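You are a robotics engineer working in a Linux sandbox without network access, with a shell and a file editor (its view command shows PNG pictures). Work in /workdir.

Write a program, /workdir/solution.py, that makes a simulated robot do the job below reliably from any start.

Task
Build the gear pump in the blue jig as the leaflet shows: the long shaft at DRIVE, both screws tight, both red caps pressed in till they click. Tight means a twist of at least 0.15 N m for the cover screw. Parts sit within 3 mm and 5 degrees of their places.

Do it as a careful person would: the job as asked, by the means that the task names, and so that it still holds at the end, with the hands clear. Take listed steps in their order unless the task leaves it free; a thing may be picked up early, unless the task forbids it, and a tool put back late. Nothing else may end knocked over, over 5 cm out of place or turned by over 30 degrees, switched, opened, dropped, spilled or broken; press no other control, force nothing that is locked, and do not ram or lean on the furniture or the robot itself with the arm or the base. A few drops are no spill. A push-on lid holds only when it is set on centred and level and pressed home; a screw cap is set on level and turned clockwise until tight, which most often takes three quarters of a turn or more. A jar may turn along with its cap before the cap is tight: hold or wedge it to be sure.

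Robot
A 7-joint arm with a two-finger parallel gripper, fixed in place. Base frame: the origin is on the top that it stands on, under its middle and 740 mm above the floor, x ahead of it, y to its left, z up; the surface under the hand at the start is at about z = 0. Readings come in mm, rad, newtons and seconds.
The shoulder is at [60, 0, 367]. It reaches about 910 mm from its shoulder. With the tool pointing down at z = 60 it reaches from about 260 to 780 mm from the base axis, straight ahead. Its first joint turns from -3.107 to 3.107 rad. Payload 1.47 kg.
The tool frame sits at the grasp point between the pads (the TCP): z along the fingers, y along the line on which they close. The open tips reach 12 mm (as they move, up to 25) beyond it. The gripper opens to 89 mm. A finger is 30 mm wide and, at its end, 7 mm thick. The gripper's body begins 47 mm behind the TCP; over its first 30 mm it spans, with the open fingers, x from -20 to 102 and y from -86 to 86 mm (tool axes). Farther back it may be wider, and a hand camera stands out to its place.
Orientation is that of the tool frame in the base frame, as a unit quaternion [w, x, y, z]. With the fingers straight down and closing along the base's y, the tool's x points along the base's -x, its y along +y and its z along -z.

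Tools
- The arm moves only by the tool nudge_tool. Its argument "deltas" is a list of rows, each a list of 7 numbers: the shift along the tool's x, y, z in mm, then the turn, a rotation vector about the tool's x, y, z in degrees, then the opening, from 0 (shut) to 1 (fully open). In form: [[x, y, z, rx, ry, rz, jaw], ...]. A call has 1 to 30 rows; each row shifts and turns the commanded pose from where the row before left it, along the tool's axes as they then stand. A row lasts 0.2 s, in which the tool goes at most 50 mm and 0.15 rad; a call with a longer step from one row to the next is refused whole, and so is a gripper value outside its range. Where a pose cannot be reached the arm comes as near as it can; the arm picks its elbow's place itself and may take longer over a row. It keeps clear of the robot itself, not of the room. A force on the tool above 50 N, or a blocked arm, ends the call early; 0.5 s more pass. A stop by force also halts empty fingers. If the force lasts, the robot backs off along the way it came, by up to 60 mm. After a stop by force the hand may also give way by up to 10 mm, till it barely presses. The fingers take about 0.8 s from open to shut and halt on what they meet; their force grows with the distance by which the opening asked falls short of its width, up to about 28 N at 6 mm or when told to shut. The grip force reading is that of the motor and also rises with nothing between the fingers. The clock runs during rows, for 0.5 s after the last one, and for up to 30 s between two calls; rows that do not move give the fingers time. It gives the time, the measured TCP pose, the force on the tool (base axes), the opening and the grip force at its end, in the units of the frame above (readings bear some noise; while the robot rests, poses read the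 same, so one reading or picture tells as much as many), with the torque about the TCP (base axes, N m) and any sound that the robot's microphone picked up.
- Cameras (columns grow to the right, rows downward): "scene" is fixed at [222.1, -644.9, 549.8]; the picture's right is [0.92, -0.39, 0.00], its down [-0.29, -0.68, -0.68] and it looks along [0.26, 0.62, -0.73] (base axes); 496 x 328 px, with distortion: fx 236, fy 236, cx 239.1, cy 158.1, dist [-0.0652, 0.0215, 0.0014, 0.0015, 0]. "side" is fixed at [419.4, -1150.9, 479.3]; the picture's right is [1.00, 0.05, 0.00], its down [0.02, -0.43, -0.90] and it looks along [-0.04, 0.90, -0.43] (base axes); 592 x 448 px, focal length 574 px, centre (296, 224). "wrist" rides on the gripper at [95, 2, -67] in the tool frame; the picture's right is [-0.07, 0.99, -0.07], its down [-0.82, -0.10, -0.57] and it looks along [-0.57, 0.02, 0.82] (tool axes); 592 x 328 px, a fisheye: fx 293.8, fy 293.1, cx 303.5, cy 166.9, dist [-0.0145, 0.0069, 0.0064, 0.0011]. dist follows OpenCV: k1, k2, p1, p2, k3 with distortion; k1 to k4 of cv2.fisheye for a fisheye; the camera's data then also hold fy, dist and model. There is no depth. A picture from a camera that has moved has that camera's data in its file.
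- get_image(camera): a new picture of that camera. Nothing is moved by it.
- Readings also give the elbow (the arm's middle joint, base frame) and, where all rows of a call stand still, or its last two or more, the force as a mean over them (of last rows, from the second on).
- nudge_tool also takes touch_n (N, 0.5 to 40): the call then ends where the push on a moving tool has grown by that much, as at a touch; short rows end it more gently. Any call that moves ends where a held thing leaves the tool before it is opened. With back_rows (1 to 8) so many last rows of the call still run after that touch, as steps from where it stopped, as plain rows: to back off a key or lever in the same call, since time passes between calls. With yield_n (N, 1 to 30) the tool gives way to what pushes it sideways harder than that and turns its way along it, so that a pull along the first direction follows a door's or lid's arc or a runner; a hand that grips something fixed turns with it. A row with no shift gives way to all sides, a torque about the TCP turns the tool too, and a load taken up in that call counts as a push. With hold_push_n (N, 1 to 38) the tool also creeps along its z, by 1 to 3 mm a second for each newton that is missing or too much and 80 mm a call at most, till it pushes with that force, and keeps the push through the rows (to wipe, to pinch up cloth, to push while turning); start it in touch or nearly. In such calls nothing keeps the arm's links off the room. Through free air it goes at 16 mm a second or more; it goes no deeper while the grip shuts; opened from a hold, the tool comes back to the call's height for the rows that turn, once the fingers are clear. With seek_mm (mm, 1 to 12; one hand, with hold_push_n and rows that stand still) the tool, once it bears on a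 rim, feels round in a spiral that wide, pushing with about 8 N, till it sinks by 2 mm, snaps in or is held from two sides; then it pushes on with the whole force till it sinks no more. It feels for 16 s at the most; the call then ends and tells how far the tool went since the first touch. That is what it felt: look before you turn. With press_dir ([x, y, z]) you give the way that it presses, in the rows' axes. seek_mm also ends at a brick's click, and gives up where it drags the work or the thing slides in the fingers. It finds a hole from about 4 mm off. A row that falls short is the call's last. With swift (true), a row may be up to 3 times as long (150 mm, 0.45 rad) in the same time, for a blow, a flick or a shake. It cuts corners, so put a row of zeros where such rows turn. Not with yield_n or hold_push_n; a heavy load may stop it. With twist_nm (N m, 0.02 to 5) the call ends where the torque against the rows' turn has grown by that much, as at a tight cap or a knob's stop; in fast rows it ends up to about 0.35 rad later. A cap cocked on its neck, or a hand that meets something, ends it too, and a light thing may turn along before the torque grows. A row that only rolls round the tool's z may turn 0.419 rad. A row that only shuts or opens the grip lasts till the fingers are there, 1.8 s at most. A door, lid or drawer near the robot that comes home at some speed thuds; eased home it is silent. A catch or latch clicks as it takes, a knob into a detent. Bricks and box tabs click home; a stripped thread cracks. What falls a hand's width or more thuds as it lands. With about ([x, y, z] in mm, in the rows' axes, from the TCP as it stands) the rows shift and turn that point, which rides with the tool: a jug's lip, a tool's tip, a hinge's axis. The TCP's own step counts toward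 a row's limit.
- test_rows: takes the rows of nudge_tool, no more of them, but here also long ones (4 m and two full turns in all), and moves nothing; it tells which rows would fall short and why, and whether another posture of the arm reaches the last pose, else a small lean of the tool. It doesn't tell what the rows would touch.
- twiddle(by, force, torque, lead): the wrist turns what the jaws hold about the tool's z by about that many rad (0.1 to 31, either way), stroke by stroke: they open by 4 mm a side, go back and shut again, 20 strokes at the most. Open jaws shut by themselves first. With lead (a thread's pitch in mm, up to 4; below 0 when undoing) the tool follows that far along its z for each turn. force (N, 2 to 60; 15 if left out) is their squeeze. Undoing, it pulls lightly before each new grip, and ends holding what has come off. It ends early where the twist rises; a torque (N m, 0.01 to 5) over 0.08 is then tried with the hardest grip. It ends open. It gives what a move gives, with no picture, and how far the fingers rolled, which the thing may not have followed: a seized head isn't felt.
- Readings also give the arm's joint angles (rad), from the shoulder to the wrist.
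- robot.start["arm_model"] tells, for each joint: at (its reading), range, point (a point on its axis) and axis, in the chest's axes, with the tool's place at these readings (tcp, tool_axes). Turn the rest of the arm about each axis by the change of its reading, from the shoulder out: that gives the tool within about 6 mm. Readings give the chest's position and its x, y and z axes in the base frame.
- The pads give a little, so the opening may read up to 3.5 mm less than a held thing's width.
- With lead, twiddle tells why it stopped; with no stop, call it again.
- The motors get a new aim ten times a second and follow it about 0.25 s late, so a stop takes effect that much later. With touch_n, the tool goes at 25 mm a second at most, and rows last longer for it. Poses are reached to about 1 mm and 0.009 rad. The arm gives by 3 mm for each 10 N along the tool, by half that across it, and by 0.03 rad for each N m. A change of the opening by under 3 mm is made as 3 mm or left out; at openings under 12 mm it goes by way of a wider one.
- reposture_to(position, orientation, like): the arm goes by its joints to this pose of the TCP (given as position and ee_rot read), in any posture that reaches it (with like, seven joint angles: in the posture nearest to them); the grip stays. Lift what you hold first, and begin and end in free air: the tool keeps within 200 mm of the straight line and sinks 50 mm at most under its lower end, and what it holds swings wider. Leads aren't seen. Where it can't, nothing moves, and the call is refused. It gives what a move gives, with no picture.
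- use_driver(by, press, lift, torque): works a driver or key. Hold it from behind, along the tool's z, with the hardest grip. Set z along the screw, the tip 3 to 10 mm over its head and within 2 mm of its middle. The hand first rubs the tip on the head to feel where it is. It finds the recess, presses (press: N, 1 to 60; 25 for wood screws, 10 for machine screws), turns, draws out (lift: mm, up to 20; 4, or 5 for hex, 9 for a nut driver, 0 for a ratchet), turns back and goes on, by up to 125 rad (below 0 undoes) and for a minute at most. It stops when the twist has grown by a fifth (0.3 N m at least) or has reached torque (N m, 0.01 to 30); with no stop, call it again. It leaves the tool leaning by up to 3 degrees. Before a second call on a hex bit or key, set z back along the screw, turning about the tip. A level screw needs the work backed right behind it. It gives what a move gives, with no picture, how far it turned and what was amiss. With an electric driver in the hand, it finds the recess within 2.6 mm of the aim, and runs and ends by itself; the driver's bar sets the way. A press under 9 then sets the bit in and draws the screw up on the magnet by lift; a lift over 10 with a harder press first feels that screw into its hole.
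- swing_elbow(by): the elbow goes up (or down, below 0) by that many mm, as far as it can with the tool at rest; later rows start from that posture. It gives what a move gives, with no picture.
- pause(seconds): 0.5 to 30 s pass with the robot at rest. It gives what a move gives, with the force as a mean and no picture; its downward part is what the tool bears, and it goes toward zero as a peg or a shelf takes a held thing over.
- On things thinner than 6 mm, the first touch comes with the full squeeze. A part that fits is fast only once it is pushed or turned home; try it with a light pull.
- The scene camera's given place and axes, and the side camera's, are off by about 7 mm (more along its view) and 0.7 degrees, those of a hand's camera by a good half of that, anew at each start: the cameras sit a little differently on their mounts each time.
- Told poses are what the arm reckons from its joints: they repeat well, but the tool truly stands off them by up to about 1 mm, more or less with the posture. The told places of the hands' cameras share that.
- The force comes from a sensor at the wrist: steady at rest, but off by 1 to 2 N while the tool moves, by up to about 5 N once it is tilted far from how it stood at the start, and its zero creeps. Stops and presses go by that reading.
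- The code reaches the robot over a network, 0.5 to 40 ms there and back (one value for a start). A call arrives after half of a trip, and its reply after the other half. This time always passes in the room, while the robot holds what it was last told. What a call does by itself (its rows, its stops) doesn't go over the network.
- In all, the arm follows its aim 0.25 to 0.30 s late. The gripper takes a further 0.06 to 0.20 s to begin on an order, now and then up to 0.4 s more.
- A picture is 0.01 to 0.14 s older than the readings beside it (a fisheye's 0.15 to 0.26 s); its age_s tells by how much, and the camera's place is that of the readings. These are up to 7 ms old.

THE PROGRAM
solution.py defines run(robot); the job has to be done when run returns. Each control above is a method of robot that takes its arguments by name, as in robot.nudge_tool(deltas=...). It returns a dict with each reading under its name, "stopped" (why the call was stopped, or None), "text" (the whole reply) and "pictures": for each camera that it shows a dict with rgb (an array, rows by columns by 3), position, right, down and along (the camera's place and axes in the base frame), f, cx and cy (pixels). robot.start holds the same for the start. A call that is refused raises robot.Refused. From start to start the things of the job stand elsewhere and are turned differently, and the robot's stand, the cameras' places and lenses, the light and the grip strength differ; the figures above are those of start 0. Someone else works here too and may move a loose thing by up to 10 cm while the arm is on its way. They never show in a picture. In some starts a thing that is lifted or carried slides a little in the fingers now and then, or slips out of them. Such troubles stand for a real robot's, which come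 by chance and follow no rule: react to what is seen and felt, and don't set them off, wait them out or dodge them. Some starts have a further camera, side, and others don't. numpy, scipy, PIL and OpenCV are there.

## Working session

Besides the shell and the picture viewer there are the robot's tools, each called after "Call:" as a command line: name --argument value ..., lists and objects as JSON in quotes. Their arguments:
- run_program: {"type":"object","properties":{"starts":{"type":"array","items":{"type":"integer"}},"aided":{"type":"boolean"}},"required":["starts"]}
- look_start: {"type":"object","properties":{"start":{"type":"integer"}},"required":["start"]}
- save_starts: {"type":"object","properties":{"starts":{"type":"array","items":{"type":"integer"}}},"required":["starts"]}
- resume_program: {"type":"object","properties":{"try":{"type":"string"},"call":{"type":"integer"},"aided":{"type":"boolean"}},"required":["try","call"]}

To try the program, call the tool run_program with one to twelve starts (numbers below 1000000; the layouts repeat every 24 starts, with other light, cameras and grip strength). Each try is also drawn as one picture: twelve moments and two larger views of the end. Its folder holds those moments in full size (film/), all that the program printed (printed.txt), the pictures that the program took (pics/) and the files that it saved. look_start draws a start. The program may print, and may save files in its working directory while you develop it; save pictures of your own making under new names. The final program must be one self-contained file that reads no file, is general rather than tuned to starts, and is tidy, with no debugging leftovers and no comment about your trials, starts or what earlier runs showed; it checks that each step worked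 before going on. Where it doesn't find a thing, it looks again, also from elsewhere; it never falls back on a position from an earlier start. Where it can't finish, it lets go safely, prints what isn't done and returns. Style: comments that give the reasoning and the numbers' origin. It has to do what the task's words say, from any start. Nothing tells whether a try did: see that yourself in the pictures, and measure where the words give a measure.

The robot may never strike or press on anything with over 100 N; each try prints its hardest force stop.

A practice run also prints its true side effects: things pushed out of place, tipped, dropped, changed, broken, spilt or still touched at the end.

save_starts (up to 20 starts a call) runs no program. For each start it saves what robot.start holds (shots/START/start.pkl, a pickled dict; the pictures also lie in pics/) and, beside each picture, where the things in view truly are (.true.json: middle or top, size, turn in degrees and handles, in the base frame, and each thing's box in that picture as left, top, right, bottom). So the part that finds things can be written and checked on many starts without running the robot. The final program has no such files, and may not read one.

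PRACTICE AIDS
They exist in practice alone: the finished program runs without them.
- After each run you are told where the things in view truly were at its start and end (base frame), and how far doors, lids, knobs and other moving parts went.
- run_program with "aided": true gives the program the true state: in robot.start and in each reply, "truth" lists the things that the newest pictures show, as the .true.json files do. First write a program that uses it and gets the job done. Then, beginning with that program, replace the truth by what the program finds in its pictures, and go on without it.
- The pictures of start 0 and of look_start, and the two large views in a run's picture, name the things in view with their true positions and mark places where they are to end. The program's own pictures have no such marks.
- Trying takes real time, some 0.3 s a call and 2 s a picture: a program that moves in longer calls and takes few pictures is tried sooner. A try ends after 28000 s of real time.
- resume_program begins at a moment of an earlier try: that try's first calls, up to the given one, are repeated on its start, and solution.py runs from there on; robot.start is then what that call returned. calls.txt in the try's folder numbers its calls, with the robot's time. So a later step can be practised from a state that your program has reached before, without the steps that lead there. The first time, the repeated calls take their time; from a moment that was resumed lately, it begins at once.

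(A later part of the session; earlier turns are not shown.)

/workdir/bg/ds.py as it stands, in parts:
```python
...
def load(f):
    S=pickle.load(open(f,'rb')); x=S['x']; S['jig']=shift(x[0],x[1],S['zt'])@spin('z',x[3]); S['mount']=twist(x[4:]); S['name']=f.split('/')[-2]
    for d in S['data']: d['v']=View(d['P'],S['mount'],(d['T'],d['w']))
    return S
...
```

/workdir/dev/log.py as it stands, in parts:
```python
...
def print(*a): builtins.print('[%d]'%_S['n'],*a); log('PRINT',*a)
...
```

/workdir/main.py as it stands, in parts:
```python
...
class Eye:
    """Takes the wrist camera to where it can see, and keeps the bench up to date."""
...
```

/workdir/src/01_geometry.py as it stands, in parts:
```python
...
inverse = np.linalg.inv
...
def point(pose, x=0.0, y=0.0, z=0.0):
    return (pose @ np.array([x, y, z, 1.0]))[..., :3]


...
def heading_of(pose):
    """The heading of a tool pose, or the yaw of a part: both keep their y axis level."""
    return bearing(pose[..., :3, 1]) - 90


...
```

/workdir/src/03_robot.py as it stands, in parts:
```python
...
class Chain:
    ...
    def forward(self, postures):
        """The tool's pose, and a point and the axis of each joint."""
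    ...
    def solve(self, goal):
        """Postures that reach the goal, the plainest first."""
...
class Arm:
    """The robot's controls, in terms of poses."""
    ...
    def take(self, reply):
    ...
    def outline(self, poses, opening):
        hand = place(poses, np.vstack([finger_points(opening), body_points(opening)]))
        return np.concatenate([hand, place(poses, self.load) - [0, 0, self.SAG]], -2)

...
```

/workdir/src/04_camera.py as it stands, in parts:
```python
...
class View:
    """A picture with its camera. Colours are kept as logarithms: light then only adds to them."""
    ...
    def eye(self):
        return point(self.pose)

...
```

View /workdir/v/a.png

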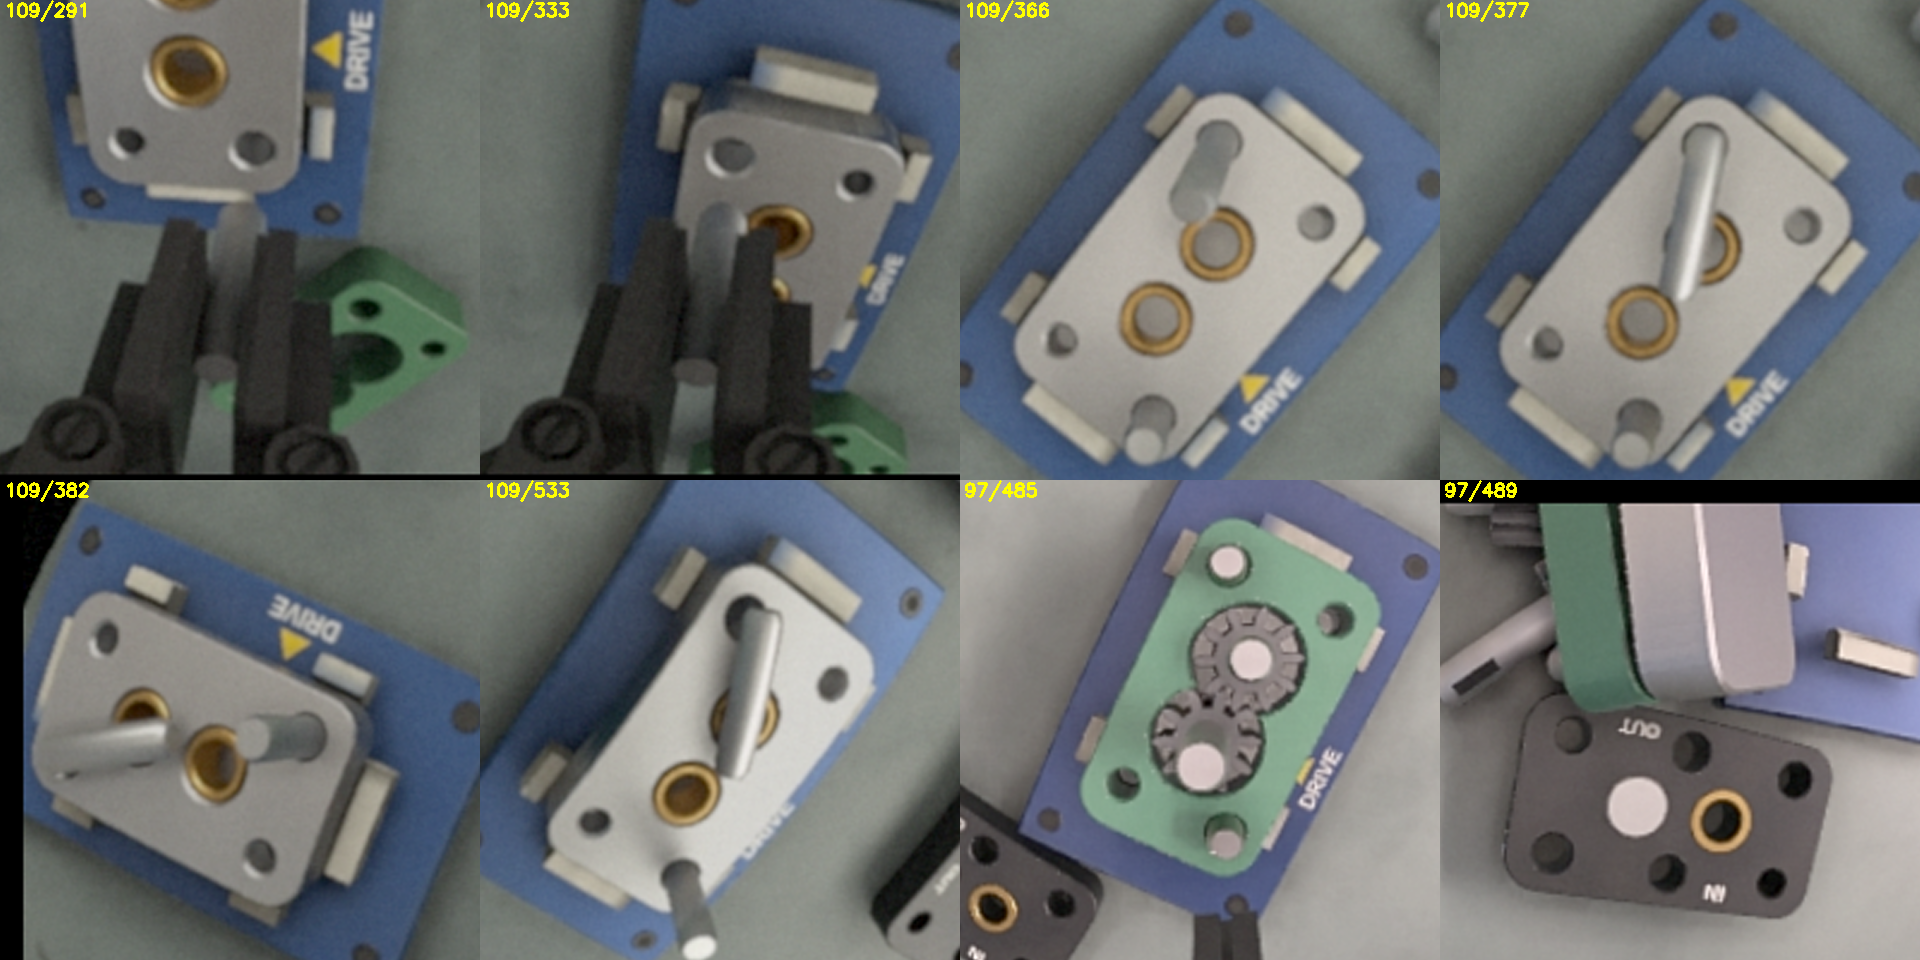

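```bash
cd /workdir; cat > t82.py <<'E'
import sys,glob,re
for d,lo,hi in [(97,470,500),(109,322,382)]:
    calls=[l.split() for l in open(f'runs/057_start{d}/calls.txt') if l[0].isdigit()]
    pics=sorted(int(f.split('/')[-1].split('_')[0]) for f in glob.glob(f'runs/057_start{d}/pics/*_wrist.png'))
    gi=[int(c[0]) for c in calls if c[3]=='get_image']
    print(len(pics),len(gi),pics[:3],gi[:3])
    m=dict(zip(pics[len(pics)-len(gi):],gi))
    sel=[(p,m[p]) for p in m if lo<=p<=hi]; print(sel)
    prev=None
    for c in calls:
        if sel[0][1]-12<=int(c[0])<=sel[-1][1]: print(c[0],c[3][:3],round(float(c[1])-prev,1),end=' | ')
        prev=float(c[1])
    print()
E
python3 t82.py; cat dev/x4.py; cat dev/log.py; cat build.py
```

```text
111 110 [0, 6, 9] [5, 8, 12]
[(485, 441), (489, 445), (493, 449), (500, 455)]
429 nud 2.9 | 430 nud 1.0 | 431 nud 1.6 | 432 nud 1.3 | 433 nud 1.8 | 434 nud 3.7 | 435 nud 1.2 | 436 nud 1.2 | 437 nud 1.0 | 438 rep 3.3 | 439 nud 1.0 | 440 nud 0.8 | 441 get 0.1 | 442 rep 5.3 | 443 nud 1.0 | 444 nud 0.8 | 445 get 0.0 | 446 rep 4.3 | 447 nud 1.1 | 448 nud 0.7 | 449 get 0.1 | 450 rep 3.9 | 451 nud 1.1 | 452 nud 1.0 | 453 nud 1.0 | 454 nud 0.8 | 455 get 0.1 | 
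126 125 [0, 4, 32] [4, 15, 19]
[(322, 270), (333, 281), (366, 312), (377, 322), (382, 327)]
258 nud 0.9 | 259 rep 2.8 | 260 nud 0.9 | 261 nud 0.8 | 262 get 0.1 | 263 rep 1.7 | 264 nud 1.0 | 265 nud 0.7 | 266 get 0.1 | 267 rep 2.9 | 268 nud 1.0 | 269 nud 0.7 | 270 get 0.1 | 271 rep 3.1 | 272 nud 1.0 | 273 nud 1.0 | 274 nud 2.1 | 275 nud 1.2 | 276 nud 2.0 | 277 nud 1.2 | 278 rep 1.6 | 279 nud 0.9 | 280 nud 0.8 | 281 get 0.0 | 282 nud 1.1 | 283 nud 1.8 | 284 nud 0.9 | 285 nud 1.0 | 286 nud 2.1 | 287 nud 1.1 | 288 nud 1.2 | 289 nud 1.2 | 290 nud 1.2 | 291 nud 1.2 | 292 nud 1.2 | 293 nud 1.1 | 294 nud 1.2 | 295 nud 1.2 | 296 nud 1.2 | 297 nud 1.0 | 298 nud 1.5 | 299 nud 1.5 | 300 nud 1.7 | 301 nud 1.2 | 302 nud 1.2 | 303 nud 1.2 | 304 nud 1.2 | 305 nud 1.1 | 306 nud 1.2 | 307 nud 1.6 | 308 nud 0.9 | 309 rep 2.8 | 310 nud 1.0 | 311 nud 0.8 | 312 get 0.0 | 313 rep 2.8 | 314 nud 1.0 | 315 nud 2.0 | 316 nud 1.2 | 317 nud 1.2 | 318 nud 1.0 | 319 rep 2.7 | 320 nud 1.0 | 321 nud 0.8 | 322 get 0.0 | 323 nud 1.4 | 324 rep 2.5 | 325 nud 1.0 | 326 nud 0.8 | 327 get 0.0 | 
import glob
def _pics(run):
    f=open('/workdir/runs/%s/pics.pkl'%run,'rb')
    while True:
        try: d=pickle.load(f)
        except Exception: return
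        yield d
def run(robot):
    p=np.array(robot.start['position'])
    best=min(((np.linalg.norm(point(d['T'])-p),r,d['n']) for r in open('/workdir/dev/cands.txt').read().split() for d in _pics(r)))
    print('resume',best); d=next(d for d in _pics(best[1]) if d['n']==best[2]); _S['n']=d['n']
    spy=Spy(robot); spy.start=pickle.load(open('/workdir/runs/%s/start.pkl'%best[1],'rb')); pickle.dump(spy.start,open('start.pkl','wb'))
    job=Job(spy); a=job.arm; a.take(robot.start); a.opening=a.width if a.width>1 else 0
    b=d['bench']; B=job.eye.bench=Bench(b['jig'],b['leaflet']); B.pump=b['pump']; job.eye.mount=d['mount']
    job.eye.shut_view=View(dict(d['P'],rgb=cv2.imdecode(d['P']['png'],1)),d['mount'],(d['T'],d['w']))
    for p,(n,s,seat) in zip(B.parts,b['parts']):
        p.seat=seat
        if s:
            p.seen=Sighting.__new__(Sighting); p.seen.kind=p.kind; p.seen.pose,p.seen.spot,p.seen.tilt,p.seen.floor=s; p.where=p.seen.middle
        if seat is not None:
            step=min((s for s in STEPS if s.kind is p.kind),key=lambda s:np.linalg.norm(point(seat)-s.seat)); job.placed[step]=p
            if p.kind is not SCREW: job.done.add(step)
    old=job.fit; had=set(job.placed)-set(SCREW_STEPS)
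    if SKIP_SCREWS: had|=set(SCREW_STEPS); job.tighten_screws=lambda: None
    job.fit=lambda step: None if step in had else old(step)
    job.eye.set_up=lambda: None
    _S['cap']=robot.start['time']+CAP_S
    if ONLY_KEY: had|=set(CAP_STEPS)
    try:
        try: job.build(); print('built')
        except CannotFinish as e: print('STOP',e)
        job.retire()
    except Exception: print(''.join(l for l in traceback.format_exc().splitlines(True) if '^^' not in l and '~~' not in l)[-200:])
ONLY_KEY=True; SKIP_SCREWS=False; CAP_S=480
import pickle, time, sys, traceback, builtins
np.set_printoptions(precision=1, suppress=True, linewidth=200)
_L=open('log.txt','w'); _D=[]; _S=dict(n=0,t=0,job=None,truth=None)
def log(*a): builtins.print('%4d %6.1f'%(_S['n'],_S['t']),*a,file=_L,flush=True)
def print(*a): builtins.print('[%d]'%_S['n'],*a); log('PRINT',*a)
def who():
    f=sys._getframe(2); out=[]
    while f:
        n=f.f_code.co_name
        if n not in('run','call','<lambda>','persist','build','wrapped','_run','<module>','do','<listcomp>','<genexpr>') and 'solution' in f.f_code.co_filename: out.append(n)
        f=f.f_back
    return '/'.join(out[::-1])
class Spy:
    def __init__(s,r): s.r=r; s.start=r.start; s.Refused=r.Refused
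    def __getattr__(s,name):
        def call(**kw):
            _S['n']+=1; w=who()
            if _S['t']>_S.get('cap',3400): raise RuntimeError('time cap')
            try: o=getattr(s.r,name)(**kw)
            except s.r.Refused as e: log('  ',w,name,'REFUSED',str(e)[:150]); raise
            _S['t']=o.get('time') or _S['t']; job=_S['job']; B=job and job.bench
            if name=='get_image':
                P=dict(o['pictures']['wrist']); P['png']=cv2.imencode('.png',P.pop('rgb'))[1]
                pickle.dump(dict(n=_S['n'],tag=w,P=P,T=job.arm.pose,w=job.arm.width,truth=o.get('truth'),mount=job.eye.mount,q=job.arm.posture,
                    bench=B and dict(jig=B.jig,pump=B.pump,leaflet=B.leaflet,parts=[(p.kind.name,p.seen and (p.seen.pose,p.seen.spot,p.seen.tilt,p.seen.floor),p.seat) for p in B.parts]),
                    held=job.hand.part and (job.hand.part.kind.name,tuple(job.hand.move)[:-1]+(job.hand.move.step and (STEPS+[KEY_BACK]).index(job.hand.move.step),))),open('pics.pkl','ab')); log('  ',w,'PIC')
            else:
                p=np.array(o['position']); p=point(inverse(B.jig),*p) if B else p
                log('  ',w,p,'F',np.array(o['contact_force']),'T %.2f %.2f %.2f w %.1f'%(*o['wrist_torque'],o['width']),o.get('stopped') or '',*[l for l in o['text'].splitlines() if 'heard' in l])
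            return o
        return call
def hook(cls,name,fn):
    old=getattr(cls,name)
    def wrapped(self,*a,**k):
        t=time.process_time(); pre=fn(self,*a,**k); next(pre); r=old(self,*a,**k)
        try: pre.send((r,time.process_time()-t))
        except StopIteration: pass
        return r
    setattr(cls,name,wrapped)
def JP(p): return point(inverse(_S['job'].bench.jig),*p)
def h(self,robot): _S['job']=self; self.eye=type('E',(),dict(bench=None)); yield
hook(Job,'__init__',h)
def h(self,views,parts,*a):
    r,t=yield
    log('RECOGNISE %d views %.0fs'%(len(views),t),'; '.join('%s %s'%(p.kind.name,'%s T%.0f ev%.1f'%(JP(p.seen.middle),p.seen.tilt,p.seen.evidence) if p.seen else 'LOST') for p in parts))
hook(Bench,'recognise',h)
def h(self,part,step):
    m,t=yield
    if not m: log('MOVE none %.0fs'%t); return
    a,b=m.pose@m.grip,m.goal@m.grip; jy=heading_of(self.bench.jig)
    log('MOVE %s %.0fs seat=%s pick h%.0f l%.0f place h%.0f l%.0f w%.1f open%.1f short%.1f'%(part.kind.name,t,m.step and m.step.seat,wrap(heading_of(a)-jy),lean_of(a),wrap(heading_of(b)-jy),lean_of(b),m.width,m.opening,m.short),'top in tool',point(inverse(m.grip),z=part.kind.length),JP(point(m.goal)))
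hook(Job,'choose_move',h)
def h(self,view):
    g=self.move.grip; yield; n=self.move.grip; k=self.part.kind
    log('GRIP',k.name,'tip moved',point(inverse(n))-point(inverse(g))) if n is not g else 0
hook(Hand,'check_grip',h)
def h(self,views):
    sl=self.top_slab(); s=Sighting(views,sl.kind,self.pump@sl.seat,reaches=(6,3,1.5)); r,t=yield
    log('PUMP',r,untwist(inverse(self.jig)@s.fitted@inverse(sl.seat))[[0,1,2,5]],'slid',untwist(inverse(self.jig)@s.pose@inverse(sl.seat))[:2],'q %.2f'%s.quality)
hook(Bench,'find_pump',h)
def h(self,step): r,t=yield; log('TAMP',step.kind.name,'%.1f'%r)
hook(Job,'tamp',h)
def h(self,goal,depth,step): n=_S['n']; yield; log('LOWERED',step.kind.name,'calls',_S['n']-n,'off',untwist(inverse(goal@self.move.grip)@self.arm.pose))
hook(Hand,'lower',h)
def h(self,angle,**k): r,t=yield; log('TURN',angle,'yaw %.0f depth %.1f twist %.2f'%(self.yaw-self.first,self.depth,self.twist),'F',self.arm.force,'tip',(self.tip+self.guess)[:2],'head',JP(self.mouth),r[:30])
hook(Driver,'turn',h)
def h(self): yield; log('FELT',self.tip)
hook(Driver,'feel_tip',h)
def h(self,d): yield; log('STOWED depth %.1f'%self.depth,self.arm.force)
hook(Driver,'stow',h)
def h(self,jig): r,t=yield; log('LIFT %.1f'%(r-jig[2,3]))
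hook(Eye,'feel_jig',h)
_run=run
def run(robot):
    pickle.dump({k:v for k,v in robot.start.items()},open('start.pkl','wb'))
    try: _run(Spy(robot))
    except Exception: print(''.join(l for l in traceback.format_exc().splitlines(True) if '^^' not in l and '~~' not in l)[-700:])
import glob,sys
src=''.join(open(f).read() for f in sorted(glob.glob('/workdir/src/[0-9]*.py'))).rstrip()+'\n'
open('/workdir/main.py','w').write(src)
if len(sys.argv)>1:
    open('/workdir/solution.py','w').write(src+(''.join('\n\n'+open(f).read() for f in sys.argv[1:] if f!='final')))
```

```bash
cd /workdir; cat src/05_search.py src/02_parts.py
```

```text
# ---------------------------------------------------------------------------------------------
# Finding the leaflet and the parts
# ---------------------------------------------------------------------------------------------

LEAFLET = place(spin("x", 62), rectangle(-211, 211, 0, 297))        # an A3 sheet that leans back


def find_leaflet(views, table):
    """The leaflet's pose behind the jig: where an A3 outline is brighter inside than outside."""
    rim = np.vstack([stretch(a, b, 25) for a, b in zip(LEAFLET, np.roll(LEAFLET, -1, 0))])
    inward = np.cross(point(spin("x", 62), z=1), unit(rim[:, 3:]))
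    best = table
    for steps, band in (((range(-300, 400, 14), range(70, 380, 10), range(-36, 37, 3)), 9),
                        ((range(-12, 13, 2), range(-9, 10), np.arange(-3, 3.1, 0.5)), 3)):
        x, y, yaw = combinations(*steps)
        poses = best @ shift(x, y, 0) @ spin("z", yaw)
        gain, count = 0, 0
        for view, chunk in itertools.product(views, np.array_split(np.arange(len(rim)), 18)):
            inner, outer = (view.project(place(poses, (rim[:, :3] + k * band * inward)[chunk])) for k in (1, -1))
            red = np.ascontiguousarray(view.colour[..., 0])
            seen = view.shows(inner) & view.shows(outer)
            gain = gain + (np.clip((view.sample(red, inner) - view.sample(red, outer)) / 0.3, -1, 1) * seen).sum(1)
            count = count + seen.sum(1)
        # An outline that is mostly out of sight must not win on a few points.
        score = gain / (count + 20)
        best = poses[score.argmax()]
    return best, score.max()


class Plan:
    """A patch of the bench seen from straight above, merged from several views, at any height."""
    CELL = 1.5
    PAD = 50        # cells all round, so that a part near the border can be laid over the maps

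    def __init__(self, views, frame, half_x, half_y):
        self.views, self.frame = views, frame
        self.xs, self.ys = (np.arange(-half, half, self.CELL) for half in (half_x, half_y))
        self.levels = {}

    def level(self, height):
        """Maps, 0 to 255, of the edges in eight directions and of the materials at that height."""
        height = 5 * round(height / 5)
        if height not in self.levels:
            frame = raised(self.frame, height)
            sums, total = defaultdict(int), 1e-4
            for view in self.views:
                colour, *layers, seen = view.plan([view.colour, *view.materials.values()], frame, self.xs, self.ys)
                colour = np.dstack([colour, np.float32(0.3 / 255) * layers[list(view.materials).index("steel")]])
                x, y, z = point(inverse(frame), *view.eye)
                # Outlines keep their shape only when seen steeply, so those views count most.
                weight = (z * z / (z * z + (self.xs - x) ** 2 + (self.ys[:, None] - y) ** 2)) ** 4
                weight = (weight * cv2.erode(seen.astype(np.uint8), None)).astype(np.float32)
                dx, dy = (cv2.Sobel(colour, -1, *order, scale=0.25) for order in ((1, 0), (0, 1)))
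                xx, xy, yy = ((a * b).mean(2) for a, b in ((dx, dx), (dx, dy), (dy, dy)))
                for name, layer in zip(view.materials, layers):
                    sums[name] += weight * layer
                for k in range(8):
                    across = (yy - xx) * np.cos(k * np.pi / 4).item() - 2 * xy * np.sin(k * np.pi / 4).item()
                    sums[k] += 255 * weight * cv2.dilate(np.maximum(across, 0) / (xx + yy + 0.1 ** 2), np.ones((2, 2)))
                total += weight
            self.levels[height] = {key: np.pad((image / total).astype(np.uint8), self.PAD)
                                   for key, image in sums.items()}
        return self.levels[height]

    def match(self, points, keys):
        """For each cell, the mean of the named maps at these offsets from it."""
        total = np.zeros((len(self.ys), len(self.xs)), np.uint16)
        for (x, y, z), key in zip(points, keys):
            row, column = self.PAD + round(y / self.CELL), self.PAD + round(x / self.CELL)
            total += self.level(z)[key][row:row + len(self.ys), column:column + len(self.xs)]
        return total / np.float32(255 * len(points))

    def search(self, kind, tilt, free, count):
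        """The likeliest poses of such a part at rest on the free cells, the best first."""
        rest = kind.resting(tilt)
        eye = point(inverse(rest), z=1000)
        edges = kind.edges(eye)
        edges = edges[apparent_lengths(edges, eye) > 0.7 * np.linalg.norm(edges[:, 3:], axis=1)]
        edges = edges[::1 + len(edges) // 120]
        yaws = kind.yaws(tilt)
        scores = np.zeros((len(yaws), *free.shape), np.uint8)
        for k, pose in enumerate(spin("z", yaws) @ rest):
            score = self.match(place(pose, edges[:, :3]), np.round(bearing(edges[:, 3:] @ pose[:3, :3].T) / 22.5) % 8)
            for name, points in kind.swatches(eye).items():
                score *= ramp(self.match(place(pose, points), [name] * len(points)), 0, 0.7)
            scores[k] = 255 * score * free
        for _ in range(count):
            # At each of the best places, the three best ways round are passed on.
            _, row, column = np.unravel_index(scores.argmax(), scores.shape)
            top, left = max(row - 8, 0), max(column - 8, 0)
            near = scores[:, top:row + 9, left:column + 9]
            for _ in range(3):
                k, row, column = np.unravel_index(near.argmax(), near.shape)
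                if near[k, row, column] > 30:
                    yield self.frame @ shift(self.xs[left + column], self.ys[top + row], 0) @ spin("z", yaws[k])
                near[np.abs(wrap(yaws - yaws[k])) < min(30, yaws[-1] / 4 + 1)] = 0
            near[:] = 0


class Sighting:
    """A part fitted to some views. Values: x, y, z and yaw from a spot on its support, and its tilt.

    What lies below the floor is hidden in a hole.
    """

    def __init__(self, views, kind, spot, tilt=0, floor=-np.inf, reaches=(4, 2.5, 1.5)):
        self.kind, self.spot, self.floor = kind, spot, floor
        # A lying gear may be propped on something or hang over an edge, so its tilt is left open.
        spread = [3, 3, 0.1, 10, 2 if tilt and isinstance(kind, Gear) else 0.01]
        values, _ = fit_edges(views, self, [0, 0, 0, 0, tilt], spread, reaches)
        self.fitted = self.poses(values, views[0])[0]
        self.quality, self.evidence = self.rate(views)
        # Each view is off by up to a millimetre, which the fit takes up as a false height of up to 3. More counts
        # against it: from above, only the height of its head tells which way up a cap stands.
        self.evidence *= 1 - 0.3 * ramp(abs(values[2]), 3, 10)
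        # The part is slid along the line of sight, back onto its support.
        ray = sum(unit(point(self.fitted, z=kind.length / 2) - view.eye) for view in views) @ spot[:3, :3]
        self.spot = spot @ shift(*values[:3] - ray * values[2] / ray[2]) @ spin("z", values[3])
        self.tilt = values[4]
        self.pose = self.spot @ kind.resting(self.tilt)

    def poses(self, values, view):
        return self.spot @ shift(*values[:3]) @ spin("z", values[3]) @ self.kind.resting(values[4]), view.pose

    def again(self, views):
        return Sighting(views, self.kind, self.spot, self.tilt)

    def edges(self, pose, view):
        edges = self.kind.edges(point(inverse(pose), *view.eye))
        return edges[place(pose, edges[:, :3])[:, 2] > self.floor]

    @property
    def middle(self):
        return point(self.pose, z=self.kind.length / 2)

    def overlaps(self, other):
        """No two parts can bring their axes within 8 mm, and no two gears their teeth within 24."""
        if isinstance(self.kind, Gear) and isinstance(other.kind, Gear):
            if np.linalg.norm((point(self.pose, z=21) - point(other.pose, z=21))[:2]) < 22:
                return True
        mine, theirs = (place(s.pose, block((0, 0), (0, 0), (4, s.kind.length - 4), 4))[:, :2] for s in (self, other))
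        return np.linalg.norm(mine[:, None] - theirs, axis=2).min() < (7 if self.kind is SCREW else 10)

    def rate(self, views):
        """How much of the part's outline and colour the views bear out, from 0 to 1, and what that weighs."""
        found, length, fits = 0, 1e-9, {}
        for view in views:
            eye = point(inverse(self.fitted), *view.eye)
            edges = self.edges(self.fitted, view)
            pixels, normals = view.trace(self.fitted, edges)
            lengths = apparent_lengths(edges, eye) * view.shows(pixels)
            found, length = found + lengths @ view.support(pixels, normals), length + lengths.sum()
            for name, points in self.kind.swatches(eye).items():
                pixels = view.project(place(self.fitted, points))
                fits.setdefault(name, []).extend(view.sample(view.materials[name], pixels)[view.shows(pixels)] / 255)
        colour = np.prod([ramp(sum(values) / (len(values) + 1), 0.15, 0.6) for values in fits.values()])
        quality = found / length * colour
        # Clutter alone reaches a quality of about 0.2; of two good fits the larger explains more.
        return quality, (quality - 0.2) * np.sqrt(length / len(views))


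class Propped(Sighting):
    """A part that has fallen onto something, so that all of its pose is open. Its spot is on the bench top."""

    def __init__(self, views, kind, guess, spot):
        self.kind, self.guess, self.spot, self.floor = kind, guess, spot, -np.inf
        values, _ = fit_edges(views, self, np.zeros(6), [10, 10, 10, 20, 20, 10], (12, 7, 4, 2.5, 1.5))
        self.pose = self.fitted = self.poses(values, views[0])[0]
        self.tilt = tilt_of(self.pose)
        self.quality, evidence = self.rate(views)
        self.evidence = evidence - 2        # with so much freedom, a chance fit comes out better too

    def poses(self, values, view):
        top = shift(0, 0, self.kind.length)
        return self.guess @ top @ twist(values) @ inverse(top), view.pose

    def again(self, views):
        return Sighting(views, self.kind, self.pose)


def nearest_views(views, target, count=3):
    """The views from nearest by that show the target, without those from much farther off."""
    showing = [view for view in views if view.shows(view.project(target + circle(0, 0, 0, 8, 6))).mean() > 0.4]
    showing.sort(key=lambda view: np.linalg.norm(view.eye - target))
    return [view for view in showing[:count]
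            if np.linalg.norm(view.eye - target) < 1.3 * np.linalg.norm(showing[0].eye - target)]


# ---------------------------------------------------------------------------------------------
# The kinds of part
# ---------------------------------------------------------------------------------------------
# All sizes of the parts, the jig and the racks were measured in calibrated wrist pictures and with
# the jaws. A part's frame sits in the middle of its underside as it stands in the pump. For an eye
# given in that frame, a kind tells its edges and its swatches: points of a known material.

def from_above(eye):
    return unit(eye)[2] > 0.68


class Slab:
    """End plate, housing or cover: 92 x 54 with rounded corners. Rings are (x, y, z, radius)."""
    rests = (0,)
    reversible = False
    DOWEL_HOLES = ((-33, -16), (33, 16))
    SCREW_HOLES = ((33, -16), (-33, 16))
    OUTLINE = np.vstack([circle(x, y, 0, 9.5, 16)[np.arange(4 * k, 4 * k + 5) % 16]
                         for k, (x, y) in enumerate([(36.5, 17.5), (-36.5, 17.5), (-36.5, -17.5), (36.5, -17.5)])])

    def __init__(self, name, material, top, rings, period):
        self.name, self.material, self.length, self.period = name, material, top, period
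        self.skin = np.vstack([self.OUTLINE, self.OUTLINE + [0, 0, top], block((-36, 36), (-27, 27), (0, 0), 9)])
        rims = [sides(rectangle(-46, 46, -27, 27, top - 0.5), 9, 4)]
        rims += [loop(circle(x, y, top - 0.4, 5.4, 12)) for x, y in self.DOWEL_HOLES]
        rims += [loop(circle(x, y, top - 0.4, 4.6, 12)) for x, y in self.SCREW_HOLES]
        for x, y, z, radius in rings:
            rim = loop(circle(x, y, z - 0.4, radius, int(2.2 * radius)))
            rims.append(rim[rim[:, 0] * x >= 0])        # the housing's two bores run into each other
        self.rims = np.vstack(rims)
        self.bosses = [circle(*ring) for ring in rings if ring[2] > top]
        self.marks = {material: np.vstack([rectangle(-20, 20, -22, 22, top), circle(0, 0, top, 38, 2)])}

    def edges(self, eye, held=False):
        return self.rims

    def swatches(self, eye):
        return self.marks

    def yaws(self, tilt):
        return np.arange(0, self.period, 4.0)

    def resting(self, tilt):
        return np.eye(4)

    def obstacles(self, pose):
        return [place(pose, points) for points in [self.skin] + self.bosses]

    def rod(self, pose, count):
        """The part in plan, as a row of discs: the row's two ends, and the discs' radii."""
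        return place(pose, [[-19, 0, 0], [19, 0, 0]]), np.full(count, 27.0)


class Turned:
    """A part made of round sections, each given as (from z, to z, radius)."""
    period = 360

    def __init__(self, name, material, sections, rests, reversible=False, bore=0):
        self.name, self.material, self.sections = name, material, np.array(sections, float)
        self.rests, self.reversible, self.bore = rests, reversible, bore
        self.length = self.sections[-1, 1]
        self.skin = np.vstack([circle(0, 0, z, radius, 12) for low, high, radius in sections for z in (low, high)])

    def edges(self, eye, held=False):
        above = from_above(eye) and not held
        rows = np.vstack([rows for section in self.sections for rows in self.section_edges(eye, above, *section)])
        # On a plain part only the outline shows, where the line of sight misses the part both before
        # and behind. Teeth and metal end faces also stand out against the part itself.
        steps = np.arange(1, 45, 1.2)
        if self.material in ("red", "black") or not (above or isinstance(self, Gear)):
            steps = np.r_[steps, -steps]
        rows = rows[~self.contains(rows[:, None, :3] + steps[:, None] * unit(eye - rows[:, :3])[:, None]).any(1)]
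        if self.bore and above:
            rows = np.vstack([rows, loop(circle(0, 0, self.length, self.bore, 16))])
        return rows

    def contains(self, points):
        z, out = points[..., 2], np.hypot(points[..., 0], points[..., 1])
        radius = self.sections[np.searchsorted(self.sections[:-1, 1], z), 2]
        near_step = np.abs(z[..., None] - self.sections[:-1, 1]).min(-1, initial=1) < 0.2
        return (z > 0.2) & (z < self.length - 0.2) & (out < np.where(near_step, self.sections[0, 2], radius) - 0.7)

    def section_edges(self, eye, above, low, high, radius):
        rows = [loop(circle(0, 0, z, radius - 0.5, 16)) for z in (low, high)]       # the rims are chamfered
        aside = np.hypot(*eye[:2])
        if aside > 3 * radius:
            for side in (-1, 1):
                tangent = spin("z", bearing(eye) + side * np.degrees(np.arccos(radius / aside)))
                rows.append(stretch(point(tangent, radius, 0, low + 0.5), point(tangent, radius, 0, high - 0.5),
                                    2 * np.linalg.norm(eye) / aside))
        return rows

    def swatches(self, eye):
        if from_above(eye):
            return {self.material: circle(0, 0, self.length, (self.bore + self.sections[-1, 2]) / 2, 8)}
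        return {self.material: np.c_[np.zeros((8, 2)), np.linspace(2.5, self.length - 2.5, 8)]}

    def yaws(self, tilt):
        """Steps in which the ends move by about 3 mm."""
        if tilt % 180 == 0:
            return np.zeros(1)
        return np.arange(0, 180 if self.reversible and tilt == 90 else 360, 360 / round(self.length))

    def resting(self, tilt):
        """The pose at that tilt with the middle over the origin and the lowest point at z = 0."""
        pose = spin("y", tilt) @ shift(0, 0, -self.length / 2)
        return raised(pose, -place(pose, self.skin)[:, 2].min())

    def obstacles(self, pose):
        return list(place(pose, self.skin).reshape(len(self.sections), -1, 3))

    def rod(self, pose, count):
        z = np.linspace(5, self.length - 5, count)
        return place(pose, [[0, 0, z[0]], [0, 0, z[-1]]]), self.sections[np.searchsorted(self.sections[:-1, 1], z), 2]


class Gear(Turned):
    """Ten teeth, from radius 9.4 to 15, on a 12 mm shaft."""
    period = 36
    FACE = 29.6
    TOOTH = np.array([[9.4, -1.4, 0], [12, -1.7, 0], [14.8, -0.7, 0], [14.8, 0.7, 0], [12, 1.7, 0], [9.4, 1.4, 0]])

    def __init__(self, name, length, rests, reversible):
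        super().__init__(name, "steel", [(0, 12, 6), (12, self.FACE, 15), (self.FACE, length, 6)], rests, reversible)
        self.corners = place(spin("z", np.arange(0, 360, self.period)), self.TOOTH).reshape(-1, 3)
        self.spans = np.roll(self.corners, -1, 0) - self.corners

    def contains(self, points):
        out = np.hypot(points[..., 0], points[..., 1])
        aside = out * np.abs(np.sin(np.radians(wrap(bearing(points), self.period))))
        in_tooth = aside < np.interp(out, [9.4, 12, 14.8], [1.1, 1.4, 0.5])
        return super().contains(points) & ((out < 9.2) | in_tooth)

    def section_edges(self, eye, above, low, high, radius):
        # From above, the shaft's end is the clearest mark, and what lies under the teeth is in the dark.
        if high != self.FACE:
            weight = 1 if not above else 2 if high > self.FACE else 0
            return super().section_edges(eye, above, low, high, radius) * weight
        faces = [high] if above else [low, high]
        rows = [np.c_[self.corners + self.spans / 2 + [0, 0, z], self.spans] for z in faces]
        lit = np.cross(self.spans, eye - self.corners)[:, 2] < 0
        ridges = [] if above else self.corners[lit != np.roll(lit, 1)]
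        return rows + [stretch(corner + [0, 0, low], corner + [0, 0, high], 4) for corner in ridges
                       if np.linalg.norm(corner) > 11]

    def resting(self, tilt):
        """A lying gear rests on two teeth, wherever its shaft ends."""
        pose = super().resting(tilt) @ spin("z", self.period / 2)
        if abs(tilt) < 20:
            return pose
        return raised(pose, -place(pose @ shift(0, 0, self.sections[1, :2]), self.corners)[..., 2].min())

    def yaws(self, tilt):
        return super().yaws(tilt) if tilt else np.arange(0, self.period, 6.0)


class Key(Turned):
    """The hex key: a shaft, a neck and, along its y, a 72 x 18 x 18 handle with all its edges bevelled."""
    period = 180
    HANDLE = 107        # the height of the handle's middle
    CORNERS = np.vstack([np.stack(combinations(*3 * [(-1, 1)]), -1) * half
                         for half in ((9, 30.7, 3.7), (3.7, 36, 3.7), (3.7, 30.7, 9))]) + [0, 0, HANDLE]

    def __init__(self):
        super().__init__("hex key", "yellow", [(0, 88, 3.1), (88, 98, 7), (98, 116, 9)], rests=(87, 180))
        self.skin = np.vstack([self.skin[:48], self.CORNERS])

    def edges(self, eye, held=False):
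        """The handle's outline and the end of the shaft."""
        rays = (self.CORNERS - eye) @ np.linalg.svd([eye - [0, 0, self.HANDLE]])[2].T
        hull = cv2.convexHull((rays[:, 1:] / rays[:, :1]).astype(np.float32), returnPoints=False)
        end, _, *flanks = self.section_edges(eye, False, 0, 44, self.sections[0, 2])
        return np.vstack([sides(self.CORNERS[hull.ravel()], 0.5, 2.5), end] + flanks)

    def swatches(self, eye):
        return {self.material: block((0, 0), (-30, 30), (self.HANDLE, self.HANDLE), 8)}

    def yaws(self, tilt):
        return super().yaws(tilt) if tilt % 180 else np.arange(0, self.period, 5.0)


DRIVE_X = -12.5         # where the drive shaft stands; the idler's is opposite
PORTS = ((0, -17.4), (0, 17.4))
BOSS_TOP = 17.6         # the shaft seal and the disc over the idler stand this high on the cover
BOSSES = [(DRIVE_X, 0, BOSS_TOP, 8.9), (DRIVE_X, 0, BOSS_TOP, 6.2), (-DRIVE_X, 0, BOSS_TOP, 8.2)]

END_PLATE = Slab("end plate", "grey", 18, [(x, 0, 18, 9.4) for x in (DRIVE_X, -DRIVE_X)], period=180)
HOUSING = Slab("housing", "green", 18, [(x, 0, 18, 15.7) for x in (DRIVE_X, -DRIVE_X)], period=180)
COVER = Slab("cover", "grey", 16, BOSSES + [(x, y, 16, 5.6) for x, y in PORTS], period=360)
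COVER.marks["brass"] = circle(DRIVE_X, 0, BOSS_TOP, 7.6, 8)     # the seal tells the cover's way round

# The rests are the tilts at which a part lies still: on an end, on a flank or on two rims.
BUSH = Turned("bush", "brass", [(0, 14, 9)], rests=(0, 90), reversible=True, bore=6.2)
DOWEL = Turned("dowel", "bright", [(0, 42, 5)], rests=(0, 90), reversible=True)
DRIVE_GEAR = Gear("drive gear", 67.6, rests=(0, 90, 103, 115), reversible=False)
IDLER_GEAR = Gear("idler gear", 41.6, rests=(0, 54, 90), reversible=True)
SCREW = Turned("screw", "black", [(0, 40, 3.9), (40, 48, 6.5)], rests=(85.5,))
CAP = Turned("cap", "red", [(0, 8, 5.1), (8, 20, 8)], rests=(0, 90, 180))
KEY = Key()
```

Call:
save_starts --starts '[97,109]'

```text
shots/97: start.pkl, pics/000_scene.true.json, pics/000_wrist.true.json, pics/000_side.true.json
shots/109: start.pkl, pics/000_scene.true.json, pics/000_wrist.true.json, pics/000_side.true.json
```

```bash
cd /workdir; cat > t83.py <<'E'
from ds import *
import json
S=pickle.load(open('shots/97/start.pkl','rb'))
class R: start=S
arm=Arm(R); eye=Eye(arm)
def tool(n):
    P=json.load(open(f'runs/057_start97/pics/{n}_wrist.json')); P['rgb']=cv2.imread(f'runs/057_start97/pics/{n}_wrist.png')[...,::-1]
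    return View(P).told@inverse(eye.camera)
Ts=[tool(n) for n in (485,489,493)]
for T in Ts:
    print(point(T),T[:3,2],heading_of(T)); print(arm.chain.solve(T)[:4])
print(arm.chain.low,arm.chain.high)
q=np.linspace(arm.chain.solve(Ts[0])[0],arm.chain.solve(Ts[1])[0],21)
W=arm.chain.forward(q)[0]; O=arm.outline(W,0)
for w,o in zip(W,O):
    d=np.linalg.norm(o[:,:2]-[469,2],axis=1)
    print(point(w),o[o[:,2].argmin()],o[d<50,2].min(initial=999))
t=json.load(open(glob.glob('shots/97/pics/*scene.true.json')[0]))
print(str(t)[:1800])
E
python3 t83.py
```

```text
[417.5  -24.76 113.94] [ 0.27  0.16 -0.95] -149.8308915724911
[[-0.39  0.31 -0.02  2.43 -2.23 -0.33  1.35]]
[310.51  75.44  88.35] [ 0.3  -0.23 -0.93] -169.51537114579162
[[ 0.95  0.3   0.02  2.86  1.57 -0.39 -0.82]
 [ 0.31  0.02 -0.    2.91 -1.63  0.31  1.68]
 [ 0.31  0.02 -0.    2.91 -1.63  0.31  1.68]
 [ 0.31  0.02 -0.    2.91 -1.63  0.31  1.68]]
[319.56  25.22  90.05] [ 0.2   0.33 -0.92] -169.44483203333039
[[-0.56  0.29 -0.02  2.87 -1.56 -0.4   0.83]
 [ 0.08  0.01 -0.    2.91  1.64  0.31 -1.66]
 [ 0.08  0.01  0.    2.91  1.64  0.31 -1.66]
 [ 0.08  0.01  0.    2.91  1.64  0.31 -1.66]]
[-3.05 -2.02 -3.05 -0.05 -3.05 -1.66 -3.05] [3.05 2.06 3.05 3.16 3.05 3.11 3.05]
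[417.5  -24.76 113.94] [415.09 -34.22  86.31] 92.0854032725696
[434.23  11.27 119.24] [432.52   3.13  91.15] 91.15224284201287
[449.11  44.09 124.84] [448.05  37.12  96.4 ] 96.39919416870127
[462.08  73.48 130.23] [461.6   67.51 101.55] 133.8291231021106
[473.06  99.27 135.01] [473.1   94.12 106.17] 154.51626167154978
[481.97 121.4  138.79] [482.45 116.86 109.85] 174.59786779387215
[488.7  139.82 141.3 ] [489.54 135.69 112.31] 262.15755319982793
[493.12 154.57 142.35] [494.23 150.61 113.34] 999.0
[495.1  165.7  141.86] [496.38 161.7  112.86] 999.0
[494.5  173.29 139.82] [495.84 169.05 110.87] 999.0
[491.21 177.49 136.37] [492.49 172.79 107.48] 999.0
[485.13 178.41 131.69] [486.24 173.07 102.91] 999.0
[476.21 176.23 126.06] [477.01 170.08  97.43] 999.0
[464.42 171.14 119.8 ] [464.79 164.01  91.39] 999.0
[449.8  163.35 113.29] [445.77 168.58  84.75] 999.0
[432.42 153.1  106.9 ] [428.02 157.19  78.22] 999.0
[412.43 140.66 101.  ] [407.53 143.5   72.25] 999.0
[389.99 126.33  95.94] [384.48 127.84  67.2 ] 999.0
[365.35 110.45  92.01] [359.11 110.58  63.38] 999.0
[338.76  93.35  89.43] [331.68  92.1   61.02] 999.0
[310.51  75.44  88.35] [302.51  72.81  60.28] 999.0
{'time_s': 0.0, 'things': [{'name': 'pump end plate', 'centre': [433.0, -114.0, 1.0], 'size': [92.0, 54.0, 18.0], 'yaw': 156.0, 'tilt': 0, 'foot_top_z': [-8.0, 10.0], 'box': [149, 189, 180, 214]}, {'name': 'pump housing', 'centre': [525.0, 79.0, 1.0], 'size': [92.0, 54.0, 18.0], 'yaw': -176.0, 'tilt': 0, 'foot_top_z': [-8.0, 10.0], 'box': [144, 146, 170, 167]}, {'name': 'drive gear', 'centre': [541.0, -123.0, 26.0], 'size': [30.0, 29.0, 68.0], 'yaw': -73.0, 'tilt': 0, 'foot_top_z': [-8.0, 60.0], 'box': [186, 171, 196, 185]}, {'name': 'idler gear', 'centre': [756.0, -62.0, 7.0], 'size': [30.0, 29.0, 42.0], 'yaw': -44.0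, 'tilt': 90, 'foot_top_z': [-12.0, 25.0], 'box': [219, 136, 226, 145]}, {'name': 'pump cover', 'centre': [367.0, 58.0, 1.0], 'size': [92.0, 54.0, 18.0], 'yaw': 82.0, 'tilt': 0, 'foot_top_z': [-8.0, 10.0], 'box': [111, 173, 135, 198]}, {'name': 'bearing bush', 'centre': [343.0, -97.0, -1.0], 'size': [18.0, 18.0, 14.0], 'yaw': 104.0, 'tilt': 0, 'foot_top_z': [-8.0, 6.0], 'box': [134, 214, 142, 221]}, {'name': 'pump dowel', 'centre': [628.0, -18.0, 17.0], 'size': [10.0, 10.0, 42.0], 'yaw': 0.0, 'tilt': 0, 'foot_top_z': [-4.0, 38.0]}, {'name': 'bearing bush', 'centre': [344.0, -51.0, -1.0], 'size': [18.0, 18.0, 14.0], 'yaw': 93.0, 'tilt': 0, 'foot_top_z': [-8.0, 6.0], 'box': [128, 205, 136, 212]}, {'name': 'pump dowel', 'centre': [672.0, -18.0, 17.0], 'size': [10.0, 10.0, 42.0], 'yaw': 0.0, 'tilt': 0, 'foot_top_z': [-4.0, 38.0]}, {'name': 'cover screw', 'centre': [721.0, 118.0, -3.0], 'size': [13.0, 13.0, 48.0], 'yaw': -98.0, 'tilt': 85, 'foot_top_z': [-13.0, 7.0]}, {'name': 'cover screw', 'centre': [827.0, -106.0, -3.0], 'size': [13.0, 13.0, 48.0], 'yaw': 22.0, 'tilt': 85, 'foot_top_z': [-13.0, 7.0], 'box': [237, 135, 247, 141]}, {'name': 'port cap', 'centre'
```

```bash
cd /workdir; cat > dev/y1.py <<'E'
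def run(robot):
    import pickle, json
    np.set_printoptions(precision=2, suppress=True, linewidth=200)
    S=pickle.load(open('/workdir/shots/97/start.pkl','rb'))
    print('at',robot.start['position'],robot.start['joint angles'],robot.start['time'])
    class R: start=S
    arm=Arm(R); eye=Eye(arm); arm.robot=robot; arm.take(robot.start); arm.opening=0
    P=json.load(open('/workdir/runs/057_start97/pics/489_wrist.json')); P['rgb']=cv2.imread('/workdir/runs/057_start97/pics/489_wrist.png')[...,::-1]
    goal=View(P).told@inverse(eye.camera); q=arm.chain.solve(goal)[0]
    W=arm.chain.forward(np.linspace(arm.posture,q,21))[0]
    print([int(o[np.linalg.norm(o[:,:2]-[469,2],axis=1)<50,2].min(initial=999)) for o in arm.outline(W,0)])
    robot.get_image(camera='scene')
    x,y,z,w=Rotation.from_matrix(goal[:3,:3]).as_quat().tolist()
    o=robot.reposture_to(position=point(goal).tolist(),orientation=[w,x,y,z],like=q.tolist())
    print(q); print(o['text'])
    robot.get_image(camera='scene'); robot.get_image(camera='wrist')
E
python3 build.py dev/y1.py
```

```text
(no output)
```

Call:
resume_program --try "057_start97" --call 440 --aided false

```text
start 97: the program ran to its end; ended at 637 s after 4 calls; force stops 0; side effects: none; picture: runs/059_start97/film.png
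truly, at the start (base frame, mm): pump end plate middle [433.0, -114.0, 1.0], turned 156.0 degrees; pump housing middle [525.0, 79.0, 1.0], turned -176.0 degrees; drive gear middle [541.0, -123.0, 26.0], turned -73.0 degrees; idler gear middle [756.0, -62.0, 7.0], turned -44.0 degrees; pump cover middle [367.0, 58.0, 1.0], turned 82.0 degrees; bearing bush middle [343.0, -97.0, -1.0], turned 104.0 degrees; pump dowel middle [628.0, -18.0, 17.0], turned 0.0 degrees; bearing bush middle [344.0, -51.0, -1.0], turned 93.0 degrees; pump dowel middle [672.0, -18.0, 17.0], turned 0.0 degrees; cover screw middle [721.0, 118.0, -3.0], turned -98.0 degrees; cover screw middle [827.0, -106.0, -3.0], turned 22.0 degrees; port cap middle [609.0, 31.0, 0.0], turned -22.0 degrees; port cap middle [650.0, 25.0, 0.0], turned -131.0 degrees
truly, at the end (base frame, mm): pump end plate middle [439.0, 69.0, 30.0], turned -167.0 degrees; pump housing middle [436.0, 84.0, 19.0], turned -167.0 degrees; drive gear middle [418.0, 107.0, 5.0], turned 21.0 degrees; idler gear middle [453.0, 109.0, 7.0], turned 171.0 degrees; pump cover middle [362.0, 59.0, 1.0], turned 85.0 degrees; bearing bush middle [451.0, 74.0, 29.0], turned -125.0 degrees; pump dowel middle [402.0, 84.0, 32.0], turned 8.0 degrees; bearing bush middle [427.0, 68.0, 28.0], turned -101.0 degrees; pump dowel middle [471.0, 79.0, 8.0], turned 15.0 degrees; cover screw middle [721.0, 118.0, -3.0], turned -98.0 degrees; cover screw middle [827.0, -106.0, -3.0], turned 22.0 degrees; port cap middle [609.0, 31.0, 0.0], turned -22.0 degrees; port cap middle [650.0, 25.0, 0.0], turned -131.0 degrees; leaflet middle [583.0, 289.0, 125.0], turned 3.0 degrees
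at [417.8, -24.6, 113.9] [-0.375, 0.311, -0.031, 2.44, -2.21, -0.326, 1.328] 631.8
[92, 91, 96, 133, 154, 174, 262, 999, 999, 999, 999, 999, 999, 999, 999, 999, 999, 999, 999, 999, 999]
[ 0.95  0.3   0.02  2.86  1.57 -0.39 -0.82]
time: 637.0
position: [310.5, 75.1, 88.8]
ee_rot: [0.132, 0.975, 0.111, 0.141]
contact_force: [0.1, 0.2, 0.0]
wrist_torque: [-0.02, 0.04, -0.03]
width: 0.0
finger_force: 21.8
joint angles: [0.93, 0.295, 0.035, 2.864, 1.564, -0.398, -0.822]
elbow: [139.0, 109.8, 631.9]
chest position: [-0.1, -0.0, 367.2]
chest axes: [[1.0, 0.0, 0.0], [0.0, 1.0, 0.0], [0.0, 0.0, 1.0]]
```

```bash
cd /workdir; python3 build.py final; ls -d runs/058*; ls runs/058*/film runs/058*/pics | tail -30
```

```text
ls: cannot access 'runs/058*': No such file or directory
ls: cannot access 'runs/058*/film': No such file or directory
ls: cannot access 'runs/058*/pics': No such file or directory
```

```bash
cd /workdir; ls runs/059_start97/film runs/059_start97/pics | tail -30
```

```text
runs/059_start97/film:
00_0s.png
01_27s.png
02_57s.png
03_82s.png
04_110s.png
05_177s.png
06_235s.png
07_292s.png
08_361s.png
09_446s.png
10_582s.png
11_637s.png

runs/059_start97/pics:
486_scene.json
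486_scene.png
488_scene.json
488_scene.png
489_wrist.json
489_wrist.png
```

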